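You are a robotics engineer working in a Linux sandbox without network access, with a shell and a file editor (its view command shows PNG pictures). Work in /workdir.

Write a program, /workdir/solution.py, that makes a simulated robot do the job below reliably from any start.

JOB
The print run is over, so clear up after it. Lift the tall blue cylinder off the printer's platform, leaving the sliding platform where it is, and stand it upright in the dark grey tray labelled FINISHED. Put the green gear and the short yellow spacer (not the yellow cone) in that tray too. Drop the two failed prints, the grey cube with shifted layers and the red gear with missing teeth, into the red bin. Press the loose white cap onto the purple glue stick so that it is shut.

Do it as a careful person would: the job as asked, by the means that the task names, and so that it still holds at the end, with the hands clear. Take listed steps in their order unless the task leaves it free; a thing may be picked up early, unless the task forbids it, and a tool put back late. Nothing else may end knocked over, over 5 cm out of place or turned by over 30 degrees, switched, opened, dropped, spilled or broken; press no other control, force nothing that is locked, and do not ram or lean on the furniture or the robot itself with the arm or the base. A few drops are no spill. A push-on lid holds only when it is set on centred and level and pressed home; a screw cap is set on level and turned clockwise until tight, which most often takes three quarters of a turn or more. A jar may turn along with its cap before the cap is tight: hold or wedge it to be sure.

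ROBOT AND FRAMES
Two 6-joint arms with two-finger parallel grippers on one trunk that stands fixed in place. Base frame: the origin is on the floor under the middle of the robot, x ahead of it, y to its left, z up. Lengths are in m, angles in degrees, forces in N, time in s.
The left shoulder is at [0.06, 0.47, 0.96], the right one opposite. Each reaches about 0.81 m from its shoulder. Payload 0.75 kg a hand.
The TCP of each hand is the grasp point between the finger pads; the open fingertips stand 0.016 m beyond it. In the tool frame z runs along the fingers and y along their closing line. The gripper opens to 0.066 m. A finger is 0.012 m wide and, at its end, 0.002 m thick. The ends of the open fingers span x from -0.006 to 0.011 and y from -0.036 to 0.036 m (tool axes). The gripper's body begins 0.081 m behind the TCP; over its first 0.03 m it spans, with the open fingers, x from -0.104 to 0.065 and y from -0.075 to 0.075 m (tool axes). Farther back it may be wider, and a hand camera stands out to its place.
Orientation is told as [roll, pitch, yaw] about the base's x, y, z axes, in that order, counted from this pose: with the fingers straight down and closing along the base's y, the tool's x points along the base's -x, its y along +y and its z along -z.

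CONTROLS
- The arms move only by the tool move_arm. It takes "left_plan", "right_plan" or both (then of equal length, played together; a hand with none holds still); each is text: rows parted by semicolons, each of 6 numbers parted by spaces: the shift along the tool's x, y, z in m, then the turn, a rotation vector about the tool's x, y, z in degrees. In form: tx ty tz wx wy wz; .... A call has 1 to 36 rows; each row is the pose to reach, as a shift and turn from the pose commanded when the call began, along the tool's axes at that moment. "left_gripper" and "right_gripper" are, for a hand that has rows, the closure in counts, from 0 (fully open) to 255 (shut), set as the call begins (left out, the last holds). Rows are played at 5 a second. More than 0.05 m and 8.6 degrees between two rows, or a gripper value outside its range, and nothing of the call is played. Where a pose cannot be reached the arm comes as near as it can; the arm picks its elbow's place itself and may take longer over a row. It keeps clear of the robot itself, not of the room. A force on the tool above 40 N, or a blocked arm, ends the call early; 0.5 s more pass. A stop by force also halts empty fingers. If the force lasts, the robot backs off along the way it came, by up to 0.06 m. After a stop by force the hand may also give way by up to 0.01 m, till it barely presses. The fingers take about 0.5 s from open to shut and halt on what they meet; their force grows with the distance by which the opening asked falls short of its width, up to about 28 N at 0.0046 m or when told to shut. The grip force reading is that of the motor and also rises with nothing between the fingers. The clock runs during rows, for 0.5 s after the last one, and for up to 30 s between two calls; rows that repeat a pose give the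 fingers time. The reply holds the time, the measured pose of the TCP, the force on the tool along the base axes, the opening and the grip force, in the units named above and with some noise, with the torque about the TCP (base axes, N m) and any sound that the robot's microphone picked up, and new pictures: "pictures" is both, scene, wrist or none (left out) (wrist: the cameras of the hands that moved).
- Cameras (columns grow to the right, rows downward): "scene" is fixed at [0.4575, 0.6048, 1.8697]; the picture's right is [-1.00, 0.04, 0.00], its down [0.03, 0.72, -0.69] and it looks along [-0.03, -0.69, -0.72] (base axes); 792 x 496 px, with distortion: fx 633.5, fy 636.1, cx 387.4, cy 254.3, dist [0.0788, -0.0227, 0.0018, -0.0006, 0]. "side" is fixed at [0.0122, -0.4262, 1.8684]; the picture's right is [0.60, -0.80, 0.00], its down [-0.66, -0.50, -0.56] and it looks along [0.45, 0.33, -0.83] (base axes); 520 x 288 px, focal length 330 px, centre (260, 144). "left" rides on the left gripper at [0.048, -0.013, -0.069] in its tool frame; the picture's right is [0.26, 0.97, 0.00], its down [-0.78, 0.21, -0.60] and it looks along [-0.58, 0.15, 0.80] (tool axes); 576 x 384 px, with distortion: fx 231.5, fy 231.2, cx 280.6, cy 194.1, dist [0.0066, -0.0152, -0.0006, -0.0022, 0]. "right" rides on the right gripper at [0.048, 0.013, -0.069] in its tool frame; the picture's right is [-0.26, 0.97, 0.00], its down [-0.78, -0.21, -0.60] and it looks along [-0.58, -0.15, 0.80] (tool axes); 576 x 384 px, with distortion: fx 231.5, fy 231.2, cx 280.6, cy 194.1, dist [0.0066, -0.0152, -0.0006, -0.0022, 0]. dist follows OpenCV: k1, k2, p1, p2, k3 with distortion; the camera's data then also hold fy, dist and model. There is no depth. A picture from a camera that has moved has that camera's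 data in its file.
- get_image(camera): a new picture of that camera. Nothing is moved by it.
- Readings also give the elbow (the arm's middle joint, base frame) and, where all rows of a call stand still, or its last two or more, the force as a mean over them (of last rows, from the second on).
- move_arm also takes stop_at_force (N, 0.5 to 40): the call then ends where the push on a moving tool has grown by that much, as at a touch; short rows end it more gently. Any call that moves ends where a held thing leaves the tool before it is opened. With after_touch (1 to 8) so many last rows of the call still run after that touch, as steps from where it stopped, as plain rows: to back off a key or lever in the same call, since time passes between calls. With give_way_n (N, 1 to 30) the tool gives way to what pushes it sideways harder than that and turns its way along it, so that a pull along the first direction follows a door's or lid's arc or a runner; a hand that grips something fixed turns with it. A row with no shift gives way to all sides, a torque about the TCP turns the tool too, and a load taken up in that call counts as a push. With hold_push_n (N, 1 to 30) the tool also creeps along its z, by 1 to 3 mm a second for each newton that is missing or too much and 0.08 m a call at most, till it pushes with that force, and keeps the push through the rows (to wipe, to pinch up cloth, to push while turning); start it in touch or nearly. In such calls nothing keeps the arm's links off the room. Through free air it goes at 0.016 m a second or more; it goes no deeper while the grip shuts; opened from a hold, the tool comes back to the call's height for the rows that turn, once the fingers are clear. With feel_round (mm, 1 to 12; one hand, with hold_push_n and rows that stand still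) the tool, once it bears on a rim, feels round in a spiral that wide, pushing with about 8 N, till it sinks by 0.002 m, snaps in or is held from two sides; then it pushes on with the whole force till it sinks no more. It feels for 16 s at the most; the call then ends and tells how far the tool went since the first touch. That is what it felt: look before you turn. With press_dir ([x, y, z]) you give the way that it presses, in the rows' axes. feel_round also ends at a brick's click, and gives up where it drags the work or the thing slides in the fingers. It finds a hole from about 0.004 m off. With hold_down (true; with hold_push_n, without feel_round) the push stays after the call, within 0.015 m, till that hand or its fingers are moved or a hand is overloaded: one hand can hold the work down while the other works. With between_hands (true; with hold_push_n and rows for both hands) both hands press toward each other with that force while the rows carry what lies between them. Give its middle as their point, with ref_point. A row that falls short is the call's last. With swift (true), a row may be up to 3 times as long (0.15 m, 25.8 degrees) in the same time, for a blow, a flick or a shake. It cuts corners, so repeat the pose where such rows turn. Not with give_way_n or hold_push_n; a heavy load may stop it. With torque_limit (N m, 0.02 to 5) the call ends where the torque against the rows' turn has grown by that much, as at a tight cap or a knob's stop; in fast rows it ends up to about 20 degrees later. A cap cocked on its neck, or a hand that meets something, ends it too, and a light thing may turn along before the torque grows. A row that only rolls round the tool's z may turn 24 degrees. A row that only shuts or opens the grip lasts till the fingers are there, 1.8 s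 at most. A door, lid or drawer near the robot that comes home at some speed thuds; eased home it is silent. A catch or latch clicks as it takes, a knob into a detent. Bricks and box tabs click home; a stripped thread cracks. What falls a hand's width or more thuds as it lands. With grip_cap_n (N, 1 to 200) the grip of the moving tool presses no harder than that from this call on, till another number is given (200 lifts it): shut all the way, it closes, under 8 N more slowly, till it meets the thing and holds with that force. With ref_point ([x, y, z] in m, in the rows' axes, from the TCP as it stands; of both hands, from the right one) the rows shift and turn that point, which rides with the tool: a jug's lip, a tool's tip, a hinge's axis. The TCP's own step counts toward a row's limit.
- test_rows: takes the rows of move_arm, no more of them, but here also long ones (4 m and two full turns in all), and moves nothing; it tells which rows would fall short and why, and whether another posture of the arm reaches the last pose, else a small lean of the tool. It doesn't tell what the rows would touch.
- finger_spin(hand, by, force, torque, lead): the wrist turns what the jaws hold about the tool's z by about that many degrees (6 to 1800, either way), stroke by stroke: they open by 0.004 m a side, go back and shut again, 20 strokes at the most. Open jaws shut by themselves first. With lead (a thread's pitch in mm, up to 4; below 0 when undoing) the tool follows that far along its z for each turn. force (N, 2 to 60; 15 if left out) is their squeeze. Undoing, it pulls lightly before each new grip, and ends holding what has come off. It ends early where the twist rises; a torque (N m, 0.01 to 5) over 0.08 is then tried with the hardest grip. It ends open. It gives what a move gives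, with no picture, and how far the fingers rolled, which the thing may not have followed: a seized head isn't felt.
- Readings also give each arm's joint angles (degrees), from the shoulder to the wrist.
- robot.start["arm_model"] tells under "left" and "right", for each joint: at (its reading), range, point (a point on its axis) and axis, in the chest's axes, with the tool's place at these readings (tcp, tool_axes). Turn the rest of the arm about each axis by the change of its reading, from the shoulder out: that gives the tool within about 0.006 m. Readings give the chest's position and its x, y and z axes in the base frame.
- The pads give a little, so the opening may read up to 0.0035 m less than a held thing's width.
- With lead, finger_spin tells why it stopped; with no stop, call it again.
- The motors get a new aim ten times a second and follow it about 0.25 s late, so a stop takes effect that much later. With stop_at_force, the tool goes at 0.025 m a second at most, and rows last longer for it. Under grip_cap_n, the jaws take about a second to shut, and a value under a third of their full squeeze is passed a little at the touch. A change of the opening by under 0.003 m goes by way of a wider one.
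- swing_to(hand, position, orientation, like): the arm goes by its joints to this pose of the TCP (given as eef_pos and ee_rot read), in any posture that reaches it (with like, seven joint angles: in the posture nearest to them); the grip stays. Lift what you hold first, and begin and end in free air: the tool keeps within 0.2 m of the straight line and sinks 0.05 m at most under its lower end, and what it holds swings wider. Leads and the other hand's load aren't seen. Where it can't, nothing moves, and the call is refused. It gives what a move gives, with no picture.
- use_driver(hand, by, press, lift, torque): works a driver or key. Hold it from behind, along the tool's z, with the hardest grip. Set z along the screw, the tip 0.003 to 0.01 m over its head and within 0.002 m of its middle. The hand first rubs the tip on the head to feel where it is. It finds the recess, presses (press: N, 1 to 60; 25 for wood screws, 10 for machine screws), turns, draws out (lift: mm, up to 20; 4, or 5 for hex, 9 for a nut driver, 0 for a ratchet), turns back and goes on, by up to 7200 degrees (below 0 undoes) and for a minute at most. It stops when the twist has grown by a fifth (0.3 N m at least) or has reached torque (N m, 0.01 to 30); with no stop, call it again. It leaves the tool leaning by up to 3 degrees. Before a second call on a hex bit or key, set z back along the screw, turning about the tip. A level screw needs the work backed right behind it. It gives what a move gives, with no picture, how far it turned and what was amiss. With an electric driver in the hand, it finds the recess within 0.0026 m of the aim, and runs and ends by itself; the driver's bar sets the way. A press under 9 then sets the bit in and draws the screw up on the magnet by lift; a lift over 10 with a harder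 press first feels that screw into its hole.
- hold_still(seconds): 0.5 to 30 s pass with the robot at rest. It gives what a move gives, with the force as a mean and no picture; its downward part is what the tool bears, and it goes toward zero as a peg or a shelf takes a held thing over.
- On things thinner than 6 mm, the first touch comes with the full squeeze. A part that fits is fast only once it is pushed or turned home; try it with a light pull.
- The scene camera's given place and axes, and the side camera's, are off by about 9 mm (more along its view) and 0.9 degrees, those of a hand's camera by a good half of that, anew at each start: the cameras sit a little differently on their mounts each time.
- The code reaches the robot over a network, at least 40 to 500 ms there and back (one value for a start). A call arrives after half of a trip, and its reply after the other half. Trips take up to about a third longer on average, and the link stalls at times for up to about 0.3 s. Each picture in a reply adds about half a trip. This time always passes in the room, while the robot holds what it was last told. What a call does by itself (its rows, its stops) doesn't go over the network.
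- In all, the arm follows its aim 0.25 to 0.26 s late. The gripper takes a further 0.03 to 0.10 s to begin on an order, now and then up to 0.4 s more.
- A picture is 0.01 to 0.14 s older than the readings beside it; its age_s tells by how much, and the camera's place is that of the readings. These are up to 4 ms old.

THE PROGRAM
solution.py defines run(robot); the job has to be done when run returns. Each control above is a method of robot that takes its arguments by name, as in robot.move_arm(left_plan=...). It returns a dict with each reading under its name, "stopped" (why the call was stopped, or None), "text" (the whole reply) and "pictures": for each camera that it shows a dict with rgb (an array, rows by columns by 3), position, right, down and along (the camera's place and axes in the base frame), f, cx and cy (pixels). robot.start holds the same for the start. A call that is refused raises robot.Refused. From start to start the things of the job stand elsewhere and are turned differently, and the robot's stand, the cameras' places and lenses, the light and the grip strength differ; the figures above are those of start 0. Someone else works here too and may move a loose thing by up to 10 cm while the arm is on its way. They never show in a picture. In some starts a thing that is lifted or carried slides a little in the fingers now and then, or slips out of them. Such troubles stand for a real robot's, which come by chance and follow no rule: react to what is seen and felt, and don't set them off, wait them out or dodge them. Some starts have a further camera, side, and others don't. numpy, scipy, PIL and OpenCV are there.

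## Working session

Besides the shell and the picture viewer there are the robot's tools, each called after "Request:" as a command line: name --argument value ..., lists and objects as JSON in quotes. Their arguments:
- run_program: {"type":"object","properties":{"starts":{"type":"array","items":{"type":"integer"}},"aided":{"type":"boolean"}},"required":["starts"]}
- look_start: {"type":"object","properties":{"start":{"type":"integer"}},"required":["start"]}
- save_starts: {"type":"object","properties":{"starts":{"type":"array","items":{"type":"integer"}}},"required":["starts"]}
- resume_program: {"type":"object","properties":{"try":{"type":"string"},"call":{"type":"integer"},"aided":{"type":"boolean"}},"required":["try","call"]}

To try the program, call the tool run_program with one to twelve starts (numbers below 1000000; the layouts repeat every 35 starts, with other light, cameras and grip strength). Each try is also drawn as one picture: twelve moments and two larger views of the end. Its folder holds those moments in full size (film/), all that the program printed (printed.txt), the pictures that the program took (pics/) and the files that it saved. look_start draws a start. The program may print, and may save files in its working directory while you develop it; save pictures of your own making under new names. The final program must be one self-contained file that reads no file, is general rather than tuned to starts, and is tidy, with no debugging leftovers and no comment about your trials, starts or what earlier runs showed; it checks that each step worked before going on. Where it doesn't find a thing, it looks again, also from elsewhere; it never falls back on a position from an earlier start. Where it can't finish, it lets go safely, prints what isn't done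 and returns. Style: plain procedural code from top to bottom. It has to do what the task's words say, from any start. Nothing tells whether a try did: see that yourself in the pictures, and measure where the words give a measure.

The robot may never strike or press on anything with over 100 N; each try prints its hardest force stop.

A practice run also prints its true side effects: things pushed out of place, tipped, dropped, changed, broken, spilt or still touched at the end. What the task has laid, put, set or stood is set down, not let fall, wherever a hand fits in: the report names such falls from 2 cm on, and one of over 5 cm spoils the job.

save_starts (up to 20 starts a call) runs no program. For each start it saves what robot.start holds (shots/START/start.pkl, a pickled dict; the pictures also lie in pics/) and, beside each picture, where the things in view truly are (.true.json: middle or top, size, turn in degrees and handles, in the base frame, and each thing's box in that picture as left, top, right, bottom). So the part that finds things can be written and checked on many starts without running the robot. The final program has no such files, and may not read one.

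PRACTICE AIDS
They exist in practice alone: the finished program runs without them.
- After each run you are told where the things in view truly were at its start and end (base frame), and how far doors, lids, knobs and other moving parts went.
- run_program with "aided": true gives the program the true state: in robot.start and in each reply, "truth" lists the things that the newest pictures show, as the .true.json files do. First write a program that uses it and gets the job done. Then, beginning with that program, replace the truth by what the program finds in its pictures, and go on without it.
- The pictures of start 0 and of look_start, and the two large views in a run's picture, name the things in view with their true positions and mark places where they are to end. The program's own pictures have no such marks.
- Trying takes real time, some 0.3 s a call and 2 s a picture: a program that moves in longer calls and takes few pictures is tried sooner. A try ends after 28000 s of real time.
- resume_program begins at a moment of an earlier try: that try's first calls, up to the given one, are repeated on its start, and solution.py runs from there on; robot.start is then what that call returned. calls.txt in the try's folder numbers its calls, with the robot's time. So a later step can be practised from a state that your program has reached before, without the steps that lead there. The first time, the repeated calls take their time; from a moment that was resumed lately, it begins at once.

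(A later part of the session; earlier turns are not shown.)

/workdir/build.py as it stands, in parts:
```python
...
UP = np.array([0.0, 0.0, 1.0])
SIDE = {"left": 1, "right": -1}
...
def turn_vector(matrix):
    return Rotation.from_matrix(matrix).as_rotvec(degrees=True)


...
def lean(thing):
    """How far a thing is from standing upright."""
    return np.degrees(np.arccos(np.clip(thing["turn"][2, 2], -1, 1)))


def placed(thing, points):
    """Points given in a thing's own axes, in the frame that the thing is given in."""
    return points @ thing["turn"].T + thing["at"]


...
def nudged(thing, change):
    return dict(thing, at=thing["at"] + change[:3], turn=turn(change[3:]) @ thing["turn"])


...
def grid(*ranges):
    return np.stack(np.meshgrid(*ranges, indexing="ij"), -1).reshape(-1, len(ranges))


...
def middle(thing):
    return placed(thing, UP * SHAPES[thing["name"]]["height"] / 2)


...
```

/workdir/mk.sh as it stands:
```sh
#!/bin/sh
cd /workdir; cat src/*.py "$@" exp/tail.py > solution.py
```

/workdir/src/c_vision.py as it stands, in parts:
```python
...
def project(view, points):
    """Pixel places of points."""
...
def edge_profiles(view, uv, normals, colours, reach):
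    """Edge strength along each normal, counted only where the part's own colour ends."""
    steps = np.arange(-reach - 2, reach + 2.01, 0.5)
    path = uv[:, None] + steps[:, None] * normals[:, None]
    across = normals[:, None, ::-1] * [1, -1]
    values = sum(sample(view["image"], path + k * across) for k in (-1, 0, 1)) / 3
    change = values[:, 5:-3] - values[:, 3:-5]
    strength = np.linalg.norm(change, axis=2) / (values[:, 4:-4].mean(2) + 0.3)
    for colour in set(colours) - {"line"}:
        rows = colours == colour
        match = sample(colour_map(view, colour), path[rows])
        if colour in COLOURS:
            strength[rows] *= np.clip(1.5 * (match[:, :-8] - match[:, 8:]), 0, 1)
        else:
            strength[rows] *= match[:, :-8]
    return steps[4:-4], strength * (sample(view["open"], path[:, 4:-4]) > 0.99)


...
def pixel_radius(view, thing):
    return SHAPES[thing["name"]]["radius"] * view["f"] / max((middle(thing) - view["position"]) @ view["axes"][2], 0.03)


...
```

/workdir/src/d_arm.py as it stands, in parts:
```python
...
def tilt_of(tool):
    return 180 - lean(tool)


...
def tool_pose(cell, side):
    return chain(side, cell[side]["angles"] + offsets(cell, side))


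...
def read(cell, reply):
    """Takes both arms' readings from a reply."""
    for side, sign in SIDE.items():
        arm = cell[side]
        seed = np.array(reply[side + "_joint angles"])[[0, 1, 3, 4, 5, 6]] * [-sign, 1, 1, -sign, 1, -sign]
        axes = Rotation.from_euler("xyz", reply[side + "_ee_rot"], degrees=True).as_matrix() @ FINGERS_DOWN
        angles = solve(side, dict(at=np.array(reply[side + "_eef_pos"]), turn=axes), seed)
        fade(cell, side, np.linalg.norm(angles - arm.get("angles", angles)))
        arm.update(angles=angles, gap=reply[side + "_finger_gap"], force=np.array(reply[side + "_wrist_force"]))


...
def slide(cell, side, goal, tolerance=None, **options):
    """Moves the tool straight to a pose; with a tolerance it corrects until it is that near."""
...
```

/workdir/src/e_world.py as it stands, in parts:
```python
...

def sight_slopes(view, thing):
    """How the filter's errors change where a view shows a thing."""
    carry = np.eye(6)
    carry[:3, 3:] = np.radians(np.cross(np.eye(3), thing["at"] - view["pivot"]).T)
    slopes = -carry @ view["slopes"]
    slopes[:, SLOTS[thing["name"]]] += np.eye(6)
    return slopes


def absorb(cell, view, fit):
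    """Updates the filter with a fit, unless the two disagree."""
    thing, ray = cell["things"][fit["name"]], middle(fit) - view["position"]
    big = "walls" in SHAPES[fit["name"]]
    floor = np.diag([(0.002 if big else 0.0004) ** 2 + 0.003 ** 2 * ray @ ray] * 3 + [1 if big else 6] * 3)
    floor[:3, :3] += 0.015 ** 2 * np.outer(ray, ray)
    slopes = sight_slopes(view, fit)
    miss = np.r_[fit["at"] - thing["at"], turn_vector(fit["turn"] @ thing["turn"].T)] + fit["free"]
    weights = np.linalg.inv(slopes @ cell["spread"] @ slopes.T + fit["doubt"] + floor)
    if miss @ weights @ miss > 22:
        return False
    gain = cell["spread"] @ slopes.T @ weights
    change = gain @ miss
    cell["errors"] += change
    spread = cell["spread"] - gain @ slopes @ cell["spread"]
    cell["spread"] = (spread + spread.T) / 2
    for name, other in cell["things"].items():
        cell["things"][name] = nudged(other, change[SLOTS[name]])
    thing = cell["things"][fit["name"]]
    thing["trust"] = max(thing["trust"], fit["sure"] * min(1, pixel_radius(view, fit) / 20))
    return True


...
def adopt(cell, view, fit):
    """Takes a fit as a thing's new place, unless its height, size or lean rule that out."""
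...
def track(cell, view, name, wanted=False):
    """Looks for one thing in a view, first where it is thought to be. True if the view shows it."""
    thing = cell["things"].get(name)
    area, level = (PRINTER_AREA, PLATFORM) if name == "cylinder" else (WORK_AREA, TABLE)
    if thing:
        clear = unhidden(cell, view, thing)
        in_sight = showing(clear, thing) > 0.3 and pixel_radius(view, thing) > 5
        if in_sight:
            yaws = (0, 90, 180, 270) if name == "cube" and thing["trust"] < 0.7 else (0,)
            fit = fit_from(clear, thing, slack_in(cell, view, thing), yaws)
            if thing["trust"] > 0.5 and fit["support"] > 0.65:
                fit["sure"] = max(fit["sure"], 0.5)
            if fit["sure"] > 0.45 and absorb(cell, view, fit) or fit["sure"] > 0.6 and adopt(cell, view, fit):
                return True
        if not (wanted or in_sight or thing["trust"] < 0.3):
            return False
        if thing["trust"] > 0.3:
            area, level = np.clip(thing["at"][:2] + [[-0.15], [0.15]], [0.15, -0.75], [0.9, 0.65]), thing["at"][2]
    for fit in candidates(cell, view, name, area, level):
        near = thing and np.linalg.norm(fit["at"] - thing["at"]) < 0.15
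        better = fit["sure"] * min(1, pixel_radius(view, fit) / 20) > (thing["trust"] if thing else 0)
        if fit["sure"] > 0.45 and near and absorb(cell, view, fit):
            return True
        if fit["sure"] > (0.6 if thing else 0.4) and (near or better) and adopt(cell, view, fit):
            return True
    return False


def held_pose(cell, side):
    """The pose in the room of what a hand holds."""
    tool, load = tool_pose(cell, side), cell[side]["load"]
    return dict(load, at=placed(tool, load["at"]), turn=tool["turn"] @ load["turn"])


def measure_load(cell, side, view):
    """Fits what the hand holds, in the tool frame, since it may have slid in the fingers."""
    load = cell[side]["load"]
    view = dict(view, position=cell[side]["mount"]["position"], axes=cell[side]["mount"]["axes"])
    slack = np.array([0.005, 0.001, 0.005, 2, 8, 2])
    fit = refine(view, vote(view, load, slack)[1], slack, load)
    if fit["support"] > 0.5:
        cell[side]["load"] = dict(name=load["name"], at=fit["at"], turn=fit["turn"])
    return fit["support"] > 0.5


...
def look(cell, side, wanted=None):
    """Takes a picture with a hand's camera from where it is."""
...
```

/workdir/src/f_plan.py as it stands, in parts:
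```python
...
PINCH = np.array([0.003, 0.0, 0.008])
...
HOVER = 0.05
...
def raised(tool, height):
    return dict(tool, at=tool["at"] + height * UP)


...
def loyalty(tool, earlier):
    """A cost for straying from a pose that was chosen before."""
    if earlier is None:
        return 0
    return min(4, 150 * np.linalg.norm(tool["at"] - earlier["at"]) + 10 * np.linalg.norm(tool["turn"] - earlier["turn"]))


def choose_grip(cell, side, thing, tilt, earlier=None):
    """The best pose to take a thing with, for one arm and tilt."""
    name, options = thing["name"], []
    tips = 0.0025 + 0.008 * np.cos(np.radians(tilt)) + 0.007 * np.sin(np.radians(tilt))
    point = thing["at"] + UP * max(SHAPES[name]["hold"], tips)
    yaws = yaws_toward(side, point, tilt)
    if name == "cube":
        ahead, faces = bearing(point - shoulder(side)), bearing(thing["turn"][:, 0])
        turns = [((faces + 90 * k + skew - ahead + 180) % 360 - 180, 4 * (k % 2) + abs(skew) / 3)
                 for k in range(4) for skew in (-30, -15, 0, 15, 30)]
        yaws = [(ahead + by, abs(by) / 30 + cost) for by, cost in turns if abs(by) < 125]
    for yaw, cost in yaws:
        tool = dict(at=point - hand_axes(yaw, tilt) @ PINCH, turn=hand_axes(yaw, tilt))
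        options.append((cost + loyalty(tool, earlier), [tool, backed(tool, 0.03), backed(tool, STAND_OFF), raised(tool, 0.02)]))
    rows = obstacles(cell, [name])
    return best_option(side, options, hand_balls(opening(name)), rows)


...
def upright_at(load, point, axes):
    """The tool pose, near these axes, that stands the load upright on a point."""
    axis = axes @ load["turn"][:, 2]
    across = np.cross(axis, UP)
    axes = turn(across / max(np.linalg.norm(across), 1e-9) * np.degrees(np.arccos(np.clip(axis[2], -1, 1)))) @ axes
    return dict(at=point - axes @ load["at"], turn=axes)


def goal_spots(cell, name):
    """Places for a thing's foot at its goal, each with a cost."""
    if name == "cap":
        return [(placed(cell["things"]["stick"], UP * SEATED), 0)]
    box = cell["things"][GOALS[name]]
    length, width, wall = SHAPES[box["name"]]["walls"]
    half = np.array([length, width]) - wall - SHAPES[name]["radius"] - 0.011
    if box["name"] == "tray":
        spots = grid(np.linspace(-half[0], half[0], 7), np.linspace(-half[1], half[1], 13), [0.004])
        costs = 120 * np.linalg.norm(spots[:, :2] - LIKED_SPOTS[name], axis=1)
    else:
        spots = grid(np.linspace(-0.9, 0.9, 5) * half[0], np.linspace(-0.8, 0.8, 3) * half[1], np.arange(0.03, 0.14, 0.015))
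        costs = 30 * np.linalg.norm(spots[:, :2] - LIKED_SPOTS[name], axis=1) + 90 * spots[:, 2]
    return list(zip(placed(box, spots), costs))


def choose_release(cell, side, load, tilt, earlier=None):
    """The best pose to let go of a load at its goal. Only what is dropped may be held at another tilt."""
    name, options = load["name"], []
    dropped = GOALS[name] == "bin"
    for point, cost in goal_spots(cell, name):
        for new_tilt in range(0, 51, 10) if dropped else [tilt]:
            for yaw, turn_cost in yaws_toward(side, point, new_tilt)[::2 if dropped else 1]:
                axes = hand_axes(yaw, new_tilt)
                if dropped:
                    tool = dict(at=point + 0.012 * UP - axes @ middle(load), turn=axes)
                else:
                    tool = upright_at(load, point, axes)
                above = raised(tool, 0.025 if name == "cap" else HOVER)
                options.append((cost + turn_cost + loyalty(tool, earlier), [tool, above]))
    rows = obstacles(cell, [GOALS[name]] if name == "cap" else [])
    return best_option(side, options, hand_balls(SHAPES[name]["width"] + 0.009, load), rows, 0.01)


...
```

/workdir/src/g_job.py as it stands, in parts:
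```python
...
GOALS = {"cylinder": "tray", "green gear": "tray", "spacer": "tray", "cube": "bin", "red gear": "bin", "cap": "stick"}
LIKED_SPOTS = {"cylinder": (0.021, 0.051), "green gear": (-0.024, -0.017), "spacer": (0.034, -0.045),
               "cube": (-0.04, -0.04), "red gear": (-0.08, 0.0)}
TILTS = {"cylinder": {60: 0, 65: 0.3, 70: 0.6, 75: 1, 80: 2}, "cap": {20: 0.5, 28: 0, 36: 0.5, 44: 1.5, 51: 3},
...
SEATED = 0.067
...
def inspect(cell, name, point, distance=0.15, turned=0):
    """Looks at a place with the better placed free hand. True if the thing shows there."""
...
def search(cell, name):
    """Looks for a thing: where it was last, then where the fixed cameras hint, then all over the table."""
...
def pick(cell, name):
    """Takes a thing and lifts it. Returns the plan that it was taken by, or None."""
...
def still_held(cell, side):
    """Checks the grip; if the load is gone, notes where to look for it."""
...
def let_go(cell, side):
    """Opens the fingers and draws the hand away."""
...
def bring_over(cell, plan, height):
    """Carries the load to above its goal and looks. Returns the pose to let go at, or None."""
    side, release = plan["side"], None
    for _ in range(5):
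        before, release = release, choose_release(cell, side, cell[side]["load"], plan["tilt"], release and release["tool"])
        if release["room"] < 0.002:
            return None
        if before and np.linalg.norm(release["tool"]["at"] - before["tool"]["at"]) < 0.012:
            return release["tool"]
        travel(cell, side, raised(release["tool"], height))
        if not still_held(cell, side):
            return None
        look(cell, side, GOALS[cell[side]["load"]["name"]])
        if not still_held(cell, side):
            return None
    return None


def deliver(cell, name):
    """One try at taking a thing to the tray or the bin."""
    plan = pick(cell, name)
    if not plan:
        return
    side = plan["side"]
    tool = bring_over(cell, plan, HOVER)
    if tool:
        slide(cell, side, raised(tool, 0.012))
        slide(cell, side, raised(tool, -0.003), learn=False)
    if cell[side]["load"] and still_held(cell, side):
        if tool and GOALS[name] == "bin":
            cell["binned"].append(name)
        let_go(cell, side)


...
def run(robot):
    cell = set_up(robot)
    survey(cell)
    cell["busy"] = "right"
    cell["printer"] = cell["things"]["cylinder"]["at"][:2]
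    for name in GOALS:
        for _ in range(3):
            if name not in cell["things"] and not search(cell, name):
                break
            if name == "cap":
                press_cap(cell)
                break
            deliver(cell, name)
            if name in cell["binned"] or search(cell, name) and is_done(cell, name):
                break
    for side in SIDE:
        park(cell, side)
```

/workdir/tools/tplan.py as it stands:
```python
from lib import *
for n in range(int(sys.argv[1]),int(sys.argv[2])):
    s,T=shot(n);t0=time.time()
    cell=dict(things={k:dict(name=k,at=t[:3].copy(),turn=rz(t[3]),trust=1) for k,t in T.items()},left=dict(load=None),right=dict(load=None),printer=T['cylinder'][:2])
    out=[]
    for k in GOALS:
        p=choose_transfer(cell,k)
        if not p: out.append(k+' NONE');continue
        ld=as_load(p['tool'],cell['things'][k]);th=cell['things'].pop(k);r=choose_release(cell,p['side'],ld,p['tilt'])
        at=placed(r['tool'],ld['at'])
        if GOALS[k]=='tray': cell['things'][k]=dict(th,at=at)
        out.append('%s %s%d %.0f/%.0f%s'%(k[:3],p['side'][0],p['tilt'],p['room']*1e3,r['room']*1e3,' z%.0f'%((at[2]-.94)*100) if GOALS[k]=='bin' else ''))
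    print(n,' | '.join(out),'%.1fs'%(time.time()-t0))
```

```bash
cd /workdir && cp -r src old/src_v1 && python3 - <<'E'
import re
def sub(f,a,b):
    s=open(f).read();assert s.count(a)==1,(f,a,s.count(a));open(f,'w').write(s.replace(a,b))
# red on red
sub('src/c_vision.py','''            strength[rows] *= np.clip(1.5 * (match[:, :-8] - match[:, 8:]), 0, 1)
''','''            beyond = match[:, 8:] * (1 - match[:, -1:] if colour == "red" else 1)
            strength[rows] *= np.clip(1.5 * (match[:, :-8] - beyond), 0, 1)
''')
sub('src/c_vision.py','''"""Edge strength along each normal, counted only where the part's own colour ends."""''','''"""Edge strength along each normal, counted only where the part's own colour ends (red may lie before red)."""''')
# in-hand measurement
sub('src/e_world.py','''def sight_slopes(view, thing):
    """How the filter's errors change where a view shows a thing."""
    carry = np.eye(6)
    carry[:3, 3:] = np.radians(np.cross(np.eye(3), thing["at"] - view["pivot"]).T)
    slopes = -carry @ view["slopes"]
''','''def leverage(arm):
    """Converts a small shift and turn about one point to those of a point that lies an arm away from it."""
    matrix = np.eye(6)
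    matrix[:3, 3:] = np.radians(np.cross(np.eye(3), arm).T)
    return matrix


def surprise(fit, expected):
    """The change of pose that the edges of a fit ask for."""
    return np.r_[fit["at"] - expected["at"], turn_vector(fit["turn"] @ expected["turn"].T)] + fit["free"]


def sight_slopes(view, thing):
    """How the filter's errors change where a view shows a thing."""
    slopes = -leverage(thing["at"] - view["pivot"]) @ view["slopes"]
''')
sub('src/e_world.py','''    slopes = sight_slopes(view, fit)
    miss = np.r_[fit["at"] - thing["at"], turn_vector(fit["turn"] @ thing["turn"].T)] + fit["free"]
''','''    slopes, miss = sight_slopes(view, fit), surprise(fit, thing)
''')
sub('src/e_world.py','''    if fit["support"] > 0.5:
        cell[side]["load"] = dict(name=load["name"], at=fit["at"], turn=fit["turn"])
    return fit["support"] > 0.5
''','''    if fit["support"] < 0.5:
        return False
    lever, miss = leverage(load["at"] - PINCH), surprise(fit, load)
    noise = fit["doubt"] + lever @ np.diag([0.0008] * 3 + [3] * 3) ** 2 @ lever.T
    for spread in ([0.0005, 0.0002, 0.0005, 0.4, 0.6, 0.4], [0.005, 0.0003, 0.005, 1, 6, 1]):
        prior = lever @ np.diag(spread) ** 2 @ lever.T
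        weights = np.linalg.inv(prior + noise)
        if miss @ weights @ miss < 9:
            break
    cell[side]["load"] = nudged(load, prior @ weights @ miss)
    return True
''')
# stricter adoption
sub('src/e_world.py','''            if fit["sure"] > 0.45 and absorb(cell, view, fit) or fit["sure"] > 0.6 and adopt(cell, view, fit):
                return True
''','''            in_place = np.linalg.norm(np.subtract(*project(view, np.array([middle(fit), middle(thing)])))) < pixel_radius(view, thing)
            if fit["sure"] > 0.45 and (absorb(cell, view, fit) or in_place and thing["trust"] > 0.3 and not wanted):
                return True
            if fit["sure"] > 0.6 and adopt(cell, view, fit):
                return True
''')
# drops: level, at the liked spots
sub('src/f_plan.py','''        spots = grid(np.linspace(-0.9, 0.9, 5) * half[0], np.linspace(-0.8, 0.8, 3) * half[1], np.arange(0.03, 0.14, 0.015))
        costs = 30 * np.linalg.norm(spots[:, :2] - LIKED_SPOTS[name], axis=1) + 90 * spots[:, 2]
''','''        spots = grid(*[np.linspace(-0.02, 0.02, 3) + liked for liked in LIKED_SPOTS[name]], np.arange(0.04, 0.16, 0.015))
        spots[:, :2] = np.clip(spots[:, :2], -half, half)
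        costs = 200 * np.linalg.norm(spots[:, :2] - LIKED_SPOTS[name], axis=1) + 40 * spots[:, 2]
''')
sub('src/f_plan.py','''                options.append((cost + turn_cost + loyalty(tool, earlier), [tool, above]))''','''                options.append((cost + turn_cost + abs(new_tilt - tilt) / 5 + loyalty(tool, earlier), [tool, above]))''')
sub('src/f_plan.py','''                above = raised(tool, 0.025 if name == "cap" else HOVER)''','''                above = raised(tool, HOVER if GOALS[name] == "tray" else 0.025)''')
sub('src/f_plan.py','''for skew in (-30, -15, 0, 15, 30)]''','''for skew in (-38, -30, -15, 0, 15, 30, 38)]''')
sub('src/g_job.py','''"cube": (-0.04, -0.04), "red gear": (-0.08, 0.0)}''','''"cube": (-0.015, -0.038), "red gear": (-0.068, -0.028)}''')
sub('src/g_job.py','''    tool = bring_over(cell, plan, HOVER)
''','''    tool = bring_over(cell, plan, HOVER if GOALS[name] == "tray" else 0.025)
''')
sub('src/g_job.py','''        slide(cell, side, raised(tool, -0.003), learn=False)''','''        slide(cell, side, raised(tool, -0.004), learn=False)''')
sub('src/d_arm.py','''    for side, sign in SIDE.items():
        arm = cell[side]
''','''    cell["heard"] = cell.get("heard", "") + str(reply.get("heard", ""))
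    for side, sign in SIDE.items():
        arm = cell[side]
''')
sub('src/g_job.py','''            if name == "cap":
                press_cap(cell)
                break
''','''            if name == "cap":
                if press_cap(cell) or not search(cell, name):
                    break
                continue
''')
sub('src/g_job.py','for _ in range(3):\n            if name not in','for _ in range(5):\n            if name not in')
E
cat > exp/cap2.py <<'E'


def press_cap(cell):
    plan = pick(cell, "cap")
    if not plan:
        return False
    side = plan["side"]
    tool = bring_over(cell, plan, 0.045)
    if not tool:
        if cell[side]["load"]:
            let_go(cell, side)
        return False
    for height in (0.03, 0.023, 0.022):
        slide(cell, side, raised(tool, height), 0.001)
        if height == 0.022:
            break
        look(cell, side, "stick")
        if not still_held(cell, side):
            return False
        tool = upright_at(cell[side]["load"], placed(cell["things"]["stick"], UP * SEATED), tool["turn"])
    cell["heard"] = ""
    for height in (0.016, 0.01, 0.004, 0, -0.005, -0.01, -0.016):
        slide(cell, side, raised(tool, height), learn=False)
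        _p('   rel', (held_pose(cell,side)['at']-cell['things']['stick']['at'])*1000, (_D['truth']['cap']-_D['truth']['stick'])*1000+[0,0,42.5-14])
        if "snap" in cell["heard"]:
            break
    slide(cell, side, tool, learn=False)
    let_go(cell, side)
    inspect(cell, "stick", middle(cell["things"]["stick"]) + 0.02 * UP)
    return True
E
cat > exp/tail.py <<'E'


# ---- development harness
import pickle as _pk, time as _time, traceback as _tb, sys as _sys
np.set_printoptions(suppress=True,linewidth=220,precision=1)
_N={'cylinder':'cylinder','finished tray':'tray','cube with shifted layers':'cube','reject bin':'bin','gear with missing teeth':'red gear','gear':'green gear','spacer':'spacer','glue stick':'stick','glue stick cap':'cap'}
_D=dict(log=[],truth={},tilt={},cell=None,depth=0,views=[],out=[],events=[],litter={})
def _p(*a): _D['out'].append(' '.join(['%3d'%len(_D['log']),' '*_D['depth'],*map(str,a)]))
def _event(*a): _p('##',*a);_D['events'].append('%d:'%len(_D['log'])+' '.join(map(str,a)))
def _truth(r):
    T=[(_N[t['name']],np.array(t['centre']),t.get('tilt',0)) for t in r.get('truth') or [] if t['name'] in _N and 'centre' in t]
    for k,c,_ in T:
        if k=='bin' and not _D['litter']: _D['litter']={'cube':c+[-.034,.024,-.046],'red gear':c+[.04,-.009,-.05]}
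    cell=_D['cell'];held=[cell[s]['load']['name'] for s in SIDE if cell[s]['load']] if cell else []
    for k in set(t[0] for t in T):
        same=[t for t in T if t[0]==k]
        if k in _D['litter']:
            j=int(np.argmin([np.linalg.norm(t[1]-_D['litter'][k]) for t in same]))
            d=np.linalg.norm(same[j][1]-_D['litter'][k])
            if len(same)>1 or d<.02:
                if d>.006: _event('litter',k,'moved %.0f'%(d*1000))
                _D['litter'][k]=same.pop(j)[1]
        if not same: continue
        _,c,tilt=same[0];old=_D['truth'].get(k)
        if old is not None and k not in held and k not in _D.get('washeld',[]) and (np.linalg.norm(c-old)>.006 or abs(tilt-_D['tilt'][k])>15): _event('moved',k,(c-old)*1000,'tilt',tilt)
        _D['truth'][k]=c;_D['tilt'][k]=tilt
    _D['washeld']=[k for k in _D.get('washeld',[]) if k not in [t[0] for t in T]]+held
class _Robot:
    def __init__(s,r): s.r=r;s.start=r.start;s.Refused=r.Refused;_D['log'].append(('start',{},r.start));_truth(r.start)
    def __getattr__(s,n):
        def f(**k):
            try: r=getattr(s.r,n)(**k)
            except s.Refused as e: _event('REFUSED',n,e);_D['log'].append((n,k,dict(refused=str(e))));raise
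            _D['log'].append((n,k,r));_truth(r)
            extra=[l for l in r['text'].split('\n') if not l.startswith(('left_','right_','left joints','right joints','clock','chest','picture','truth','taken')) and l.strip() and 'joints allow' not in l]
            if r.get('stopped'): _event('stop',r.get('stopped')[:50])
            if extra: _p('!!',' / '.join(extra)[:300])
            return r
        return f
def _wrap(name,after,before=None):
    g=globals()
    if name not in g: return
    f=g[name]
    def w(*a,**k):
        if before: before(*a,**k)
        _D['depth']+=1
        try: r=f(*a,**k)
        finally: _D['depth']-=1
        if after: after(r,*a,**k)
        return r
    g[name]=w
def _err(cell,k):
    t=cell['things'].get(k)
    for s in SIDE:
        if cell[s]['load'] and cell[s]['load']['name']==k: t=held_pose(cell,s)
    return (middle(t)-_D['truth'][k])*1000 if t and k in _D['truth'] else ''
def _obs(r,cell,cam,pic,wanted=None):
    _D['cell']=cell;ld=cam in SIDE and cell[cam]['load']
    _p('see',cam,'want',wanted,('OK' if wanted in r else 'MISSING') if wanted else '',_err(cell,wanted),','.join(sorted(x[:3] for x in r)),('load %s %s lean %.1f/%s'%(ld['at']*1000,_err(cell,ld['name']),lean(held_pose(cell,cam)),_D['tilt'].get(ld['name'])) if ld else ''))
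    _D['views'].append(dict(call=len(_D['log'])-1,cam=cam,shown=r,state=_pk.dumps({k:({a:b for a,b in v.items() if a!='album'} if k in SIDE else v) for k,v in cell.items() if k not in('robot',)})))
def _slide(r,cell,side,goal,tol=None,**k):
    t=tool_pose(cell,side);_p('slide',r,(goal['at']*1000).round(),'miss',(t['at']-goal['at'])*1000,'%.1f'%np.linalg.norm(turn_vector(t['turn']@goal['turn'].T)),'F',cell[side]['force'].round())
def _travel(r,cell,side,goal):
    t=tool_pose(cell,side);_p('travel',side,r,(goal['at']*1000).round(),'tilt %.0f'%tilt_of(goal),'miss %.0f'%(np.linalg.norm(t['at']-goal['at'])*1000),'q',cell[side]['angles'].round().astype(int))
_wrap('observe',_obs);_wrap('slide',_slide);_wrap('travel',_travel)
_wrap('set_gap',lambda r,cell,side,g:_p('gap %.1f -> %.1f'%(g*1000,cell[side]['gap']*1000)))
_wrap('adopt',lambda r,cell,view,fit:r and len(_D['log'])>1 and _p('adopt',view['camera'],fit['name'],(fit['at']*1000).round(),'%.2f'%fit['sure'],_err(cell,fit['name'])))
_wrap('choose_transfer',lambda r,cell,name,*a:_p('plan',name,r and (r['side'],r.get('tilt'),round(r['room']*1000))))
_wrap('survey',lambda r,cell,*a:_p('surveyed',{k[:3]:str(np.round(_err(cell,k))) if k in _D['truth'] else '' for k in cell['things']}))
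for _n in ('search','deliver'): _wrap(_n,lambda r,cell,name,*a,_n=_n,**k:_p(_n,name,'->',r),lambda cell,name,*a,_n=_n,**k:_p('==',_n,name))
_run=run
def run(robot):
    t0=_time.process_time()
    try: _run(_Robot(robot))
    except Exception: _event('CRASH');_D['out'].append(_tb.format_exc());print(_tb.format_exc()[-500:])
    finally:
        print('calls',len(_D['log']),'cpu %.0f'%(_time.process_time()-t0),'pics',sum(len(r.get('pictures',{})) for _,_,r in _D['log']),'; '.join(_D['events'])[:400])
        open('trace.txt','w').write('\n'.join(_D['out'])+'\n')
        for _,_,r in _D['log']:
            for p in r.get('pictures',{}).values(): p['rgb']=cv2.imencode('.png',p['rgb'])[1]
        _pk.dump((_D['log'],_D['views']),open('log.pkl','wb'))
E
./mk.sh exp/cap2.py; python3 tools/tplan.py 0 10; df -h /workdir | tail -1; du -sh runs/007_start0
```

```text
0 cyl r60 14/10 | gre r20 14/10 | spa r30 14/10 | cub r40 14/10 z13 | red r40 14/10 z13 | cap l28 11/10 2.1s
1 cyl r60 14/10 | gre r20 14/10 | spa r30 14/10 | cub l20 14/10 z4 | red l20 14/9 z12 | cap l28 14/10 2.5s
2 cyl r60 14/10 | gre r20 14/10 | spa r30 14/10 | cub r30 14/10 z13 | red r30 14/10 z13 | cap l28 14/10 2.2s
3 cyl r60 14/10 | gre r20 14/10 | spa r30 14/10 | cub r30 14/10 z13 | red r30 14/10 z13 | cap l36 14/10 1.9s
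4 cyl r60 13/10 | gre r20 14/10 | spa r20 14/7 | cub l30 14/10 z7 | red l30 14/10 z13 | cap l36 14/10 2.5s
5 cyl r70 14/10 | gre r10 14/10 | spa r30 14/10 | cub r49 14/10 z13 | red l40 14/10 z13 | cap l36 14/10 2.1s
6 cyl r60 14/10 | gre r20 14/10 | spa r20 14/6 | cub r40 14/10 z13 | red r30 14/10 z13 | cap l28 14/10 2.8s
7 cyl r60 13/10 | gre r20 14/10 | spa r20 14/7 | cube NONE | red l20 14/10 z13 | cap l36 14/10 1.9s
8 cyl r65 14/10 | gre r20 14/10 | spa r30 14/10 | cub l49 14/10 z13 | red l20 14/10 z13 | cap l36 14/10 2.5s
9 cyl r70 14/10 | gre r20 14/10 | spa r20 14/7 | cub r30 14/10 z13 | red l40 14/10 z13 | cap l36 14/10 2.8s
/dev/vda        252G  1.8G   80G   3% /
40M	runs/007_start0
```

Request:
run_program --starts '[1,2,3,4,5,6,8,9]' --aided true

```text
start 1: the program ran to its end; ended at 218 s after 146 calls; force stops 0; side effects: none; picture: runs/008_start1/film.png
truly, at the start (base frame, m): cylinder middle [0.619, -0.182, 1.113], turned 90.0 degrees; finished tray top [0.46, -0.2, 0.944], turned 90.0 degrees; cube with shifted layers middle [0.271, -0.093, 0.952], turned -144.0 degrees; reject bin middle [0.48, 0.06, 1.002], turned 90.0 degrees; gear with missing teeth middle [0.281, 0.094, 0.948], turned -134.0 degrees; gear middle [0.342, -0.143, 0.948], turned -11.0 degrees; spacer middle [0.278, -0.287, 0.952], turned -51.0 degrees; glue stick middle [0.515, 0.289, 0.982], turned -106.0 degrees; bench scale tare button middle [0.564, 0.39, 0.959], slid to -0.0 (shut 0.0, open 0.002); glue stick cap middle [0.34, 0.16, 0.954], turned 90.0 degrees; finished tray middle [0.46, -0.2, 0.957], turned 90.0 degrees; cone middle [0.583, 0.635, 0.971], turned 136.0 degrees; bench scale middle [0.65, 0.445, 0.949], turned -90.0 degrees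; gear middle [0.645, 0.635, 0.952], turned 162.0 degrees; sample tray middle [0.615, 0.685, 0.955], turned 87.0 degrees; star knob middle [0.583, 0.735, 0.958], turned 116.0 degrees
truly, at the end (base frame, m): cylinder middle [0.487, -0.151, 1.013], turned 99.0 degrees; finished tray top [0.46, -0.2, 0.944], turned 90.0 degrees; cube with shifted layers middle [0.464, 0.02, 0.956], turned -167.0 degrees; reject bin middle [0.48, 0.06, 1.002], turned 90.0 degrees; gear with missing teeth middle [0.412, 0.033, 0.952], turned -125.0 degrees; gear middle [0.437, -0.217, 0.952], turned -41.0 degrees; spacer middle [0.495, -0.243, 0.956], turned -94.0 degrees; glue stick middle [0.514, 0.289, 0.982], turned -106.0 degrees; glue stick cap middle [0.514, 0.289, 1.022], turned 117.0 degrees; bench scale tare button middle [0.564, 0.39, 0.959], slid to -0.0 (shut 0.0, open 0.002); finished tray middle [0.46, -0.2, 0.957], turned 90.0 degrees; cone middle [0.583, 0.635, 0.971], turned 136.0 degrees; bench scale middle [0.65, 0.445, 0.949], turned -90.0 degrees
truly, parts that move: bench scale tare button slides from 0 (shut) to 2 (open) mm: -0 at the start, -0 to -0 on the way, -0 at the end; printer print key slides from 0 (shut) to 3 (open) mm: -0 at the start, -0 to -0 on the way, -0 at the end; printer home key slides from 0 (shut) to 3 (open) mm: -0 at the start, -0 to -0 on the way, -0 at the end; printer park key slides from 0 (shut) to 3 (open) mm: -0 at the start, -0 to -0 on the way, -0 at the end; print platform slides from 0 (shut) to 160 (open) mm: 0 at the start, 0 to 0 on the way, 0 at the end; printer stop key slides from 0 (shut) to 3 (open) mm: -0 at the start, -0 to -0 on the way, -0 at the end; printer heat key slides from 0 (shut) to 3 (open) mm: -0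 at the start, -0 to -0 on the way, -0 at the end; print head slides from -5 (shut) to 125 (open) mm: -0 at the start, -0 to -0 on the way, -0 at the end
calls 147 cpu 10 pics 39

start 2: the program ran to its end; ended at 237 s after 145 calls; force stops 0; side effects: none; picture: runs/008_start2/film.png
truly, at the start (base frame, m): cylinder middle [0.719, -0.282, 1.113], turned 90.0 degrees; finished tray top [0.56, -0.3, 0.944], turned 90.0 degrees; cube with shifted layers middle [0.407, -0.204, 0.952], turned -147.0 degrees; reject bin middle [0.58, -0.04, 1.002], turned 90.0 degrees; gear with missing teeth middle [0.399, -0.036, 0.948], turned -124.0 degrees; gear middle [0.408, -0.305, 0.948], turned 93.0 degrees; spacer middle [0.4, -0.39, 0.952], turned -13.0 degrees; glue stick middle [0.545, 0.247, 0.982], turned 82.0 degrees; finished tray middle [0.56, -0.3, 0.957], turned 90.0 degrees; cone middle [0.683, 0.535, 0.971], turned 136.0 degrees
truly, at the end (base frame, m): cylinder middle [0.582, -0.25, 1.013], turned 98.0 degrees; finished tray top [0.56, -0.3, 0.944], turned 90.0 degrees; cube with shifted layers middle [0.643, 0.0, 0.957], turned -37.0 degrees; reject bin middle [0.58, -0.04, 1.002], turned 90.0 degrees; gear with missing teeth middle [0.5, -0.078, 0.952], turned -135.0 degrees; gear middle [0.538, -0.32, 0.952], turned 70.0 degrees; spacer middle [0.596, -0.334, 0.956], turned -11.0 degrees; glue stick middle [0.546, 0.246, 0.982], turned 82.0 degrees; glue stick cap middle [0.546, 0.246, 1.022], turned 114.0 degrees; finished tray middle [0.56, -0.3, 0.957], turned 90.0 degrees; cone middle [0.683, 0.535, 0.971], turned 136.0 degrees
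truly, parts that move: bench scale tare button slides from 0 (shut) to 2 (open) mm: -0 at the start, -0 to -0 on the way, -0 at the end; print platform slides from 0 (shut) to 160 (open) mm: 0 at the start, 0 to 0 on the way, 0 at the end; upright cable chain slides from -2 (shut) to 168 (open) mm: 0.2 at the start, 0.2 to 0.3 on the way, 0.3 at the end; print head slides from -5 (shut) to 125 (open) mm: -0 at the start, -0 to -0 on the way, -0 at the end; printer stop key slides from 0 (shut) to 3 (open) mm: -0 at the start, -0 to -0 on the way, -0 at the end; filament feed lever turns from 0 (shut) to 60 (open) degrees: -0 at the start, -0 to -0 on the way, -0 at the end; printer heat key slides from 0 (shut) to 3 (open) mm: -0 at the start, -0 to -0 on the way, -0 at the end; printer gantry slides from 0 (shut) to 168 (open) mm: 0.5 at the start, 0.5 to 0.6 on the way, 0.6 at the end
calls 146 cpu 10 pics 39

start 3: the program ran to its end; ended at 249 s after 147 calls; force stops 0; side effects: none; picture: runs/008_start3/film.png
truly, at the start (base frame, m): cylinder middle [0.669, -0.282, 1.113], turned 90.0 degrees; finished tray top [0.51, -0.3, 0.944], turned 90.0 degrees; cube with shifted layers middle [0.366, -0.152, 0.952], turned 74.0 degrees; reject bin middle [0.53, -0.04, 1.002], turned 90.0 degrees; gear with missing teeth middle [0.353, -0.015, 0.948], turned 169.0 degrees; gear middle [0.4, -0.236, 0.948], turned -93.0 degrees; spacer middle [0.372, -0.384, 0.952], turned -140.0 degrees; glue stick middle [0.59, 0.107, 0.982], turned 14.0 degrees; finished tray middle [0.51, -0.3, 0.957], turned 90.0 degrees; cone middle [0.633, 0.535, 0.971], turned 136.0 degrees; star knob middle [0.633, 0.635, 0.958], turned 116.0 degrees; sample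 tray middle [0.665, 0.585, 0.955], turned 87.0 degrees; print platform middle [0.689, -0.282, 1.036], slid to 0.0 (shut 0.0, open 0.16); gear middle [0.695, 0.535, 0.952], turned 162.0 degrees
truly, at the end (base frame, m): cylinder middle [0.532, -0.251, 1.013], turned 98.0 degrees; finished tray top [0.51, -0.3, 0.944], turned 90.0 degrees; cube with shifted layers middle [0.468, -0.025, 0.96], turned 70.0 degrees; reject bin middle [0.53, -0.04, 1.002], turned 90.0 degrees; gear with missing teeth middle [0.458, -0.072, 0.952], turned 159.0 degrees; gear middle [0.489, -0.317, 0.952], turned -124.0 degrees; spacer middle [0.546, -0.333, 0.956], turned -139.0 degrees; glue stick middle [0.59, 0.106, 0.982], turned 14.0 degrees; finished tray middle [0.51, -0.3, 0.957], turned 90.0 degrees; cone middle [0.633, 0.535, 0.971], turned 136.0 degrees; bench scale tare button middle [0.614, 0.29, 0.959], slid to -0.0 (shut 0.0, open 0.002); star knob middle [0.633, 0.635, 0.958], turned 116.0 degrees; sample tray middle [0.665, 0.585, 0.955], turned 87.0 degrees
truly, parts that move: print platform slides from 0 (shut) to 160 (open) mm: 0 at the start, 0 to 0 on the way, 0 at the end; bench scale tare button slides from 0 (shut) to 2 (open) mm: -0 at the start, -0 to -0 on the way, -0 at the end; printer stop key slides from 0 (shut) to 3 (open) mm: -0 at the start, -0 to -0 on the way, -0 at the end; printer print key slides from 0 (shut) to 3 (open) mm: -0 at the start, -0 to -0 on the way, -0 at the end; printer heat key slides from 0 (shut) to 3 (open) mm: -0 at the start, -0 to -0 on the way, -0 at the end; upright cable chain slides from -2 (shut) to 168 (open) mm: 0.2 at the start, 0.2 to 0.3 on the way, 0.3 at the end; print head slides from -5 (shut) to 125 (open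) mm: -0 at the start, -0 to -0 on the way, -0 at the end; printer gantry slides from 0 (shut) to 168 (open) mm: 0.5 at the start, 0.5 to 0.7 on the way, 0.7 at the end
calls 148 cpu 10 pics 42 36:moved green gear [-46. -25.   0.] tilt 0; 92:litter cube moved 10

start 4: the program ran to its end; ended at 220 s after 142 calls; force stops 0; side effects: none; picture: runs/008_start4/film.png
truly, at the start (base frame, m): cylinder middle [0.619, -0.082, 1.113], turned 90.0 degrees; finished tray top [0.46, -0.1, 0.944], turned 90.0 degrees; cube with shifted layers middle [0.321, 0.09, 0.952], turned 108.0 degrees; reject bin middle [0.48, 0.16, 1.002], turned 90.0 degrees; gear with missing teeth middle [0.314, 0.174, 0.948], turned -176.0 degrees; gear middle [0.325, -0.02, 0.948], turned -116.0 degrees; spacer middle [0.321, -0.184, 0.952], turned 144.0 degrees; glue stick middle [0.571, 0.351, 0.982], turned 24.0 degrees; glue stick cap middle [0.34, 0.26, 0.954], turned 90.0 degrees; bench scale tare button middle [0.564, 0.49, 0.959], slid to -0.0 (shut 0.0, open 0.002); cube with shifted layers middle [0.446, 0.184, 0.956], turned -179.0 degrees; bench scale middle [0.65, 0.545, 0.949], turned -90.0 degrees; cone middle [0.583, 0.735, 0.971], turned 136.0 degrees; gear with missing teeth middle [0.52, 0.151, 0.952], turned -96.0 degrees
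truly, at the end (base frame, m): cylinder middle [0.489, -0.042, 1.013], turned 105.0 degrees; finished tray top [0.46, -0.1, 0.944], turned 90.0 degrees; cube with shifted layers middle [0.465, 0.12, 0.956], turned 18.0 degrees; reject bin middle [0.48, 0.16, 1.002], turned 90.0 degrees; gear with missing teeth middle [0.412, 0.13, 0.952], turned 174.0 degrees; gear middle [0.437, -0.118, 0.952], turned -177.0 degrees; spacer middle [0.495, -0.133, 0.956], turned 111.0 degrees; glue stick middle [0.572, 0.35, 0.982], turned 24.0 degrees; glue stick cap middle [0.572, 0.35, 1.022], turned 113.0 degrees; bench scale tare button middle [0.564, 0.49, 0.959], slid to -0.0 (shut 0.0, open 0.002); cube with shifted layers middle [0.446, 0.184, 0.956], turned -179.0 degrees; bench scale middle [0.65, 0.545, 0.949], turned -90.0 degrees; cone middle [0.583, 0.735, 0.971], turned 136.0 degrees
truly, parts that move: bench scale tare button slides from 0 (shut) to 2 (open) mm: -0 at the start, -0 to -0 on the way, -0 at the end; printer print key slides from 0 (shut) to 3 (open) mm: -0 at the start, -0 to -0 on the way, -0 at the end; printer home key slides from 0 (shut) to 3 (open) mm: -0 at the start, -0 to -0 on the way, -0 at the end; printer park key slides from 0 (shut) to 3 (open) mm: -0 at the start, -0 to -0 on the way, -0 at the end; printer stop key slides from 0 (shut) to 3 (open) mm: -0 at the start, -0 to -0 on the way, -0 at the end; printer heat key slides from 0 (shut) to 3 (open) mm: -0 at the start, -0 to -0 on the way, -0 at the end; print platform slides from 0 (shut) to 160 (open) mm: 0 at the start, 0 to 0 on the way, 0 at the end; print head slides from -5 (shut) to 125 (open) mm: -0 at the start, -0 to -0 on the way, -0 at the end
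calls 143 cpu 11 pics 40 53:moved spacer [11. 50.  0.] tilt 0; 54:moved spacer [10. 48.  0.] tilt 0

start 5: the program ran to its end; ended at 335 s after 168 calls; force stops 0; side effects: none; picture: runs/008_start5/film.png
truly, at the start (base frame, m): cylinder middle [0.719, -0.182, 1.113], turned 90.0 degrees; finished tray top [0.56, -0.2, 0.944], turned 90.0 degrees; cube with shifted layers middle [0.426, -0.104, 0.952], turned -159.0 degrees; reject bin middle [0.58, 0.06, 1.002], turned 90.0 degrees; gear with missing teeth middle [0.411, 0.072, 0.948], turned -42.0 degrees; gear middle [0.447, -0.168, 0.948], turned -6.0 degrees; spacer middle [0.389, -0.359, 0.952], turned -3.0 degrees; glue stick middle [0.611, 0.29, 0.982], turned 128.0 degrees; glue stick cap middle [0.44, 0.16, 0.954], turned 90.0 degrees; bench scale tare button middle [0.664, 0.39, 0.959], slid to -0.0 (shut 0.0, open 0.002); finished tray middle [0.56, -0.2, 0.957], turned 90.0 degrees
truly, at the end (base frame, m): cylinder middle [0.588, -0.147, 1.013], turned 101.0 degrees; finished tray top [0.56, -0.2, 0.944], turned 90.0 degrees; cube with shifted layers middle [0.583, 0.069, 0.956], turned -43.0 degrees; reject bin middle [0.58, 0.06, 1.002], turned 90.0 degrees; gear with missing teeth middle [0.523, 0.025, 0.952], turned -58.0 degrees; gear middle [0.538, -0.218, 0.952], turned 14.0 degrees; spacer middle [0.594, -0.231, 0.956], turned -13.0 degrees; glue stick middle [0.611, 0.29, 0.982], turned 128.0 degrees; glue stick cap middle [0.611, 0.29, 1.022], turned 112.0 degrees; bench scale tare button middle [0.664, 0.39, 0.959], slid to -0.0 (shut 0.0, open 0.002)
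truly, parts that move: bench scale tare button slides from 0 (shut) to 2 (open) mm: -0 at the start, -0 to -0 on the way, -0 at the end; print platform slides from 0 (shut) to 160 (open) mm: 0 at the start, 0 to 0 on the way, 0 at the end; upright cable chain slides from -2 (shut) to 168 (open) mm: 0.2 at the start, 0.2 to 0.3 on the way, 0.3 at the end; print head slides from -5 (shut) to 125 (open) mm: -0 at the start, -0 to -0 on the way, -0 at the end; printer stop key slides from 0 (shut) to 3 (open) mm: -0 at the start, -0 to -0 on the way, -0 at the end; printer heat key slides from 0 (shut) to 3 (open) mm: -0 at the start, -0 to -0 on the way, -0 at the end; filament feed lever turns from 0 (shut) to 60 (open) degrees: -0 at the start, -0 to -0 on the way, -0 at the end; printer gantry slides from 0 (shut) to 168 (open) mm: 0.5 at the start, 0.5 to 0.7 on the way, 0.7 at the end
calls 169 cpu 11 pics 48 80:moved cube [ 2. -7.  7.] tilt 23; 88:litter cube moved 7

start 6: the program ran to its end; ended at 230 s after 143 calls; force stops 0; side effects: none; picture: runs/008_start6/film.png
truly, at the start (base frame, m): cylinder middle [0.669, -0.232, 1.113], turned 90.0 degrees; finished tray top [0.51, -0.25, 0.944], turned 90.0 degrees; cube with shifted layers middle [0.352, -0.152, 0.952], turned 106.0 degrees; reject bin middle [0.53, 0.01, 1.002], turned 90.0 degrees; gear with missing teeth middle [0.339, 0.031, 0.948], turned -128.0 degrees; gear middle [0.352, -0.257, 0.948], turned -84.0 degrees; spacer middle [0.33, -0.342, 0.952], turned 77.0 degrees; glue stick middle [0.598, 0.241, 0.982], turned -38.0 degrees; finished tray middle [0.51, -0.25, 0.957], turned 90.0 degrees; bench scale tare button middle [0.614, 0.34, 0.959], slid to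 -0.0 (shut 0.0, open 0.002); cone middle [0.633, 0.585, 0.971], turned 136.0 degrees; glue stick cap middle [0.39, 0.11, 0.954], turned 90.0 degrees; star knob middle [0.633, 0.685, 0.958], turned 116.0 degrees
truly, at the end (base frame, m): cylinder middle [0.536, -0.193, 1.013], turned 97.0 degrees; finished tray top [0.51, -0.25, 0.944], turned 90.0 degrees; cube with shifted layers middle [0.515, -0.029, 0.956], turned 44.0 degrees; reject bin middle [0.53, 0.01, 1.002], turned 90.0 degrees; gear with missing teeth middle [0.459, -0.024, 0.952], turned -141.0 degrees; gear middle [0.489, -0.267, 0.952], turned -124.0 degrees; spacer middle [0.546, -0.292, 0.956], turned 57.0 degrees; glue stick middle [0.597, 0.241, 0.982], turned -36.0 degrees; finished tray middle [0.51, -0.25, 0.957], turned 90.0 degrees; bench scale tare button middle [0.614, 0.34, 0.959], slid to -0.0 (shut 0.0, open 0.002); glue stick cap middle [0.597, 0.241, 1.022], turned 117.0 degrees; cone middle [0.633, 0.585, 0.971], turned 136.0 degrees
truly, parts that move: bench scale tare button slides from 0 (shut) to 2 (open) mm: -0 at the start, -0 to -0 on the way, -0 at the end; print platform slides from 0 (shut) to 160 (open) mm: 0 at the start, 0 to 0 on the way, 0 at the end; printer stop key slides from 0 (shut) to 3 (open) mm: -0 at the start, -0 to -0 on the way, -0 at the end; printer heat key slides from 0 (shut) to 3 (open) mm: -0 at the start, -0 to -0 on the way, -0 at the end; printer print key slides from 0 (shut) to 3 (open) mm: -0 at the start, -0 to -0 on the way, -0 at the end; upright cable chain slides from -2 (shut) to 168 (open) mm: 0.2 at the start, 0.2 to 0.2 on the way, 0.2 at the end; print head slides from -5 (shut) to 125 (open) mm: -0 at the start, -0 to -0 on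 the way, -0 at the end; filament feed lever turns from 0 (shut) to 60 (open) degrees: -0 at the start, -0 to -0 on the way, -0 at the end
calls 144 cpu 10 pics 39

start 8: the program ran to its end; ended at 210 s after 138 calls; force stops 0; side effects: none; picture: runs/008_start8/film.png
truly, at the start (base frame, m): cylinder middle [0.669, -0.132, 1.113], turned 90.0 degrees; finished tray top [0.51, -0.15, 0.944], turned 90.0 degrees; cube with shifted layers middle [0.394, -0.099, 0.952], turned 3.0 degrees; reject bin middle [0.53, 0.11, 1.002], turned 90.0 degrees; gear with missing teeth middle [0.344, 0.127, 0.948], turned 149.0 degrees; gear middle [0.325, -0.041, 0.948], turned 110.0 degrees; spacer middle [0.33, -0.127, 0.952], turned -91.0 degrees; glue stick middle [0.387, 0.295, 0.982], turned -3.0 degrees; glue stick cap middle [0.39, 0.21, 0.954], turned 90.0 degrees; bench scale tare button middle [0.614, 0.44, 0.959], slid to -0.0 (shut 0.0, open 0.002); finished tray middle [0.51, -0.15, 0.957], turned 90.0 degrees; cone middle [0.633, 0.685, 0.971], turned 136.0 degrees
truly, at the end (base frame, m): cylinder middle [0.532, -0.1, 1.013], turned 98.0 degrees; finished tray top [0.51, -0.15, 0.944], turned 90.0 degrees; cube with shifted layers middle [0.57, 0.15, 0.956], turned 31.0 degrees; reject bin middle [0.53, 0.11, 1.002], turned 90.0 degrees; gear with missing teeth middle [0.46, 0.082, 0.952], turned 156.0 degrees; gear middle [0.488, -0.168, 0.952], turned 58.0 degrees; spacer middle [0.545, -0.195, 0.956], turned -128.0 degrees; glue stick middle [0.387, 0.295, 0.982], turned -2.0 degrees; glue stick cap middle [0.387, 0.295, 1.022], turned 71.0 degrees; bench scale tare button middle [0.614, 0.44, 0.959], slid to -0.0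 (shut 0.0, open 0.002)
truly, parts that move: bench scale tare button slides from 0 (shut) to 2 (open) mm: -0 at the start, -0 to -0 on the way, -0 at the end; printer print key slides from 0 (shut) to 3 (open) mm: -0 at the start, -0 to -0 on the way, -0 at the end; printer home key slides from 0 (shut) to 3 (open) mm: -0 at the start, -0 to -0 on the way, -0 at the end; print platform slides from 0 (shut) to 160 (open) mm: 0 at the start, 0 to 0 on the way, 0 at the end; printer stop key slides from 0 (shut) to 3 (open) mm: -0 at the start, -0 to -0 on the way, -0 at the end; printer heat key slides from 0 (shut) to 3 (open) mm: -0 at the start, -0 to -0 on the way, -0 at the end; upright cable chain slides from -2 (shut) to 168 (open) mm: 0.2 at the start, 0.2 to 0.3 on the way, 0.3 at the end; print head slides from -5 (shut) to 125 (open) mm: -0 at the start, -0 to -0 on the way, -0 at the end
calls 139 cpu 10 pics 39

start 9: the program ran to its end; ended at 219 s after 144 calls; force stops 0; side effects: none; picture: runs/008_start9/film.png
truly, at the start (base frame, m): cylinder middle [0.719, -0.182, 1.113], turned 90.0 degrees; finished tray top [0.56, -0.2, 0.944], turned 90.0 degrees; cube with shifted layers middle [0.446, -0.112, 0.952], turned 121.0 degrees; reject bin middle [0.58, 0.06, 1.002], turned 90.0 degrees; gear with missing teeth middle [0.396, 0.089, 0.948], turned -53.0 degrees; gear middle [0.368, -0.064, 0.948], turned -1.0 degrees; spacer middle [0.379, -0.289, 0.952], turned 86.0 degrees; glue stick middle [0.478, 0.274, 0.982], turned 94.0 degrees; glue stick cap middle [0.44, 0.16, 0.954], turned 90.0 degrees; bench scale tare button middle [0.664, 0.39, 0.959], slid to -0.0 (shut 0.0, open 0.002); finished tray middle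 [0.56, -0.2, 0.957], turned 90.0 degrees
truly, at the end (base frame, m): cylinder middle [0.589, -0.145, 1.013], turned 94.0 degrees; finished tray top [0.56, -0.2, 0.944], turned 90.0 degrees; cube with shifted layers middle [0.508, 0.05, 0.957], turned 80.0 degrees; reject bin middle [0.58, 0.06, 1.002], turned 90.0 degrees; gear with missing teeth middle [0.633, -0.001, 0.971], turned 1.0 degrees; gear middle [0.539, -0.219, 0.952], turned -56.0 degrees; spacer middle [0.597, -0.234, 0.956], turned 65.0 degrees; glue stick middle [0.48, 0.272, 0.982], turned 94.0 degrees; glue stick cap middle [0.48, 0.272, 1.022], turned 104.0 degrees
truly, parts that move: bench scale tare button slides from 0 (shut) to 2 (open) mm: -0 at the start, -0 to -0 on the way, -0 at the end; print platform slides from 0 (shut) to 160 (open) mm: 0 at the start, 0 to 0 on the way, 0 at the end; upright cable chain slides from -2 (shut) to 168 (open) mm: 0.2 at the start, 0.2 to 0.3 on the way, 0.3 at the end; print head slides from -5 (shut) to 125 (open) mm: -0 at the start, -0 to -0 on the way, -0 at the end; printer stop key slides from 0 (shut) to 3 (open) mm: -0 at the start, -0 to -0 on the way, -0 at the end; printer heat key slides from 0 (shut) to 3 (open) mm: -0 at the start, -0 to -0 on the way, -0 at the end; filament feed lever turns from 0 (shut) to 60 (open) degrees: -0 at the start, -0 to -0 on the way, -0 at the end; printer gantry slides from 0 (shut) to 168 (open) mm: 0.5 at the start, 0.5 to 0.7 on the way, 0.7 at the end
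calls 145 cpu 10 pics 39
```

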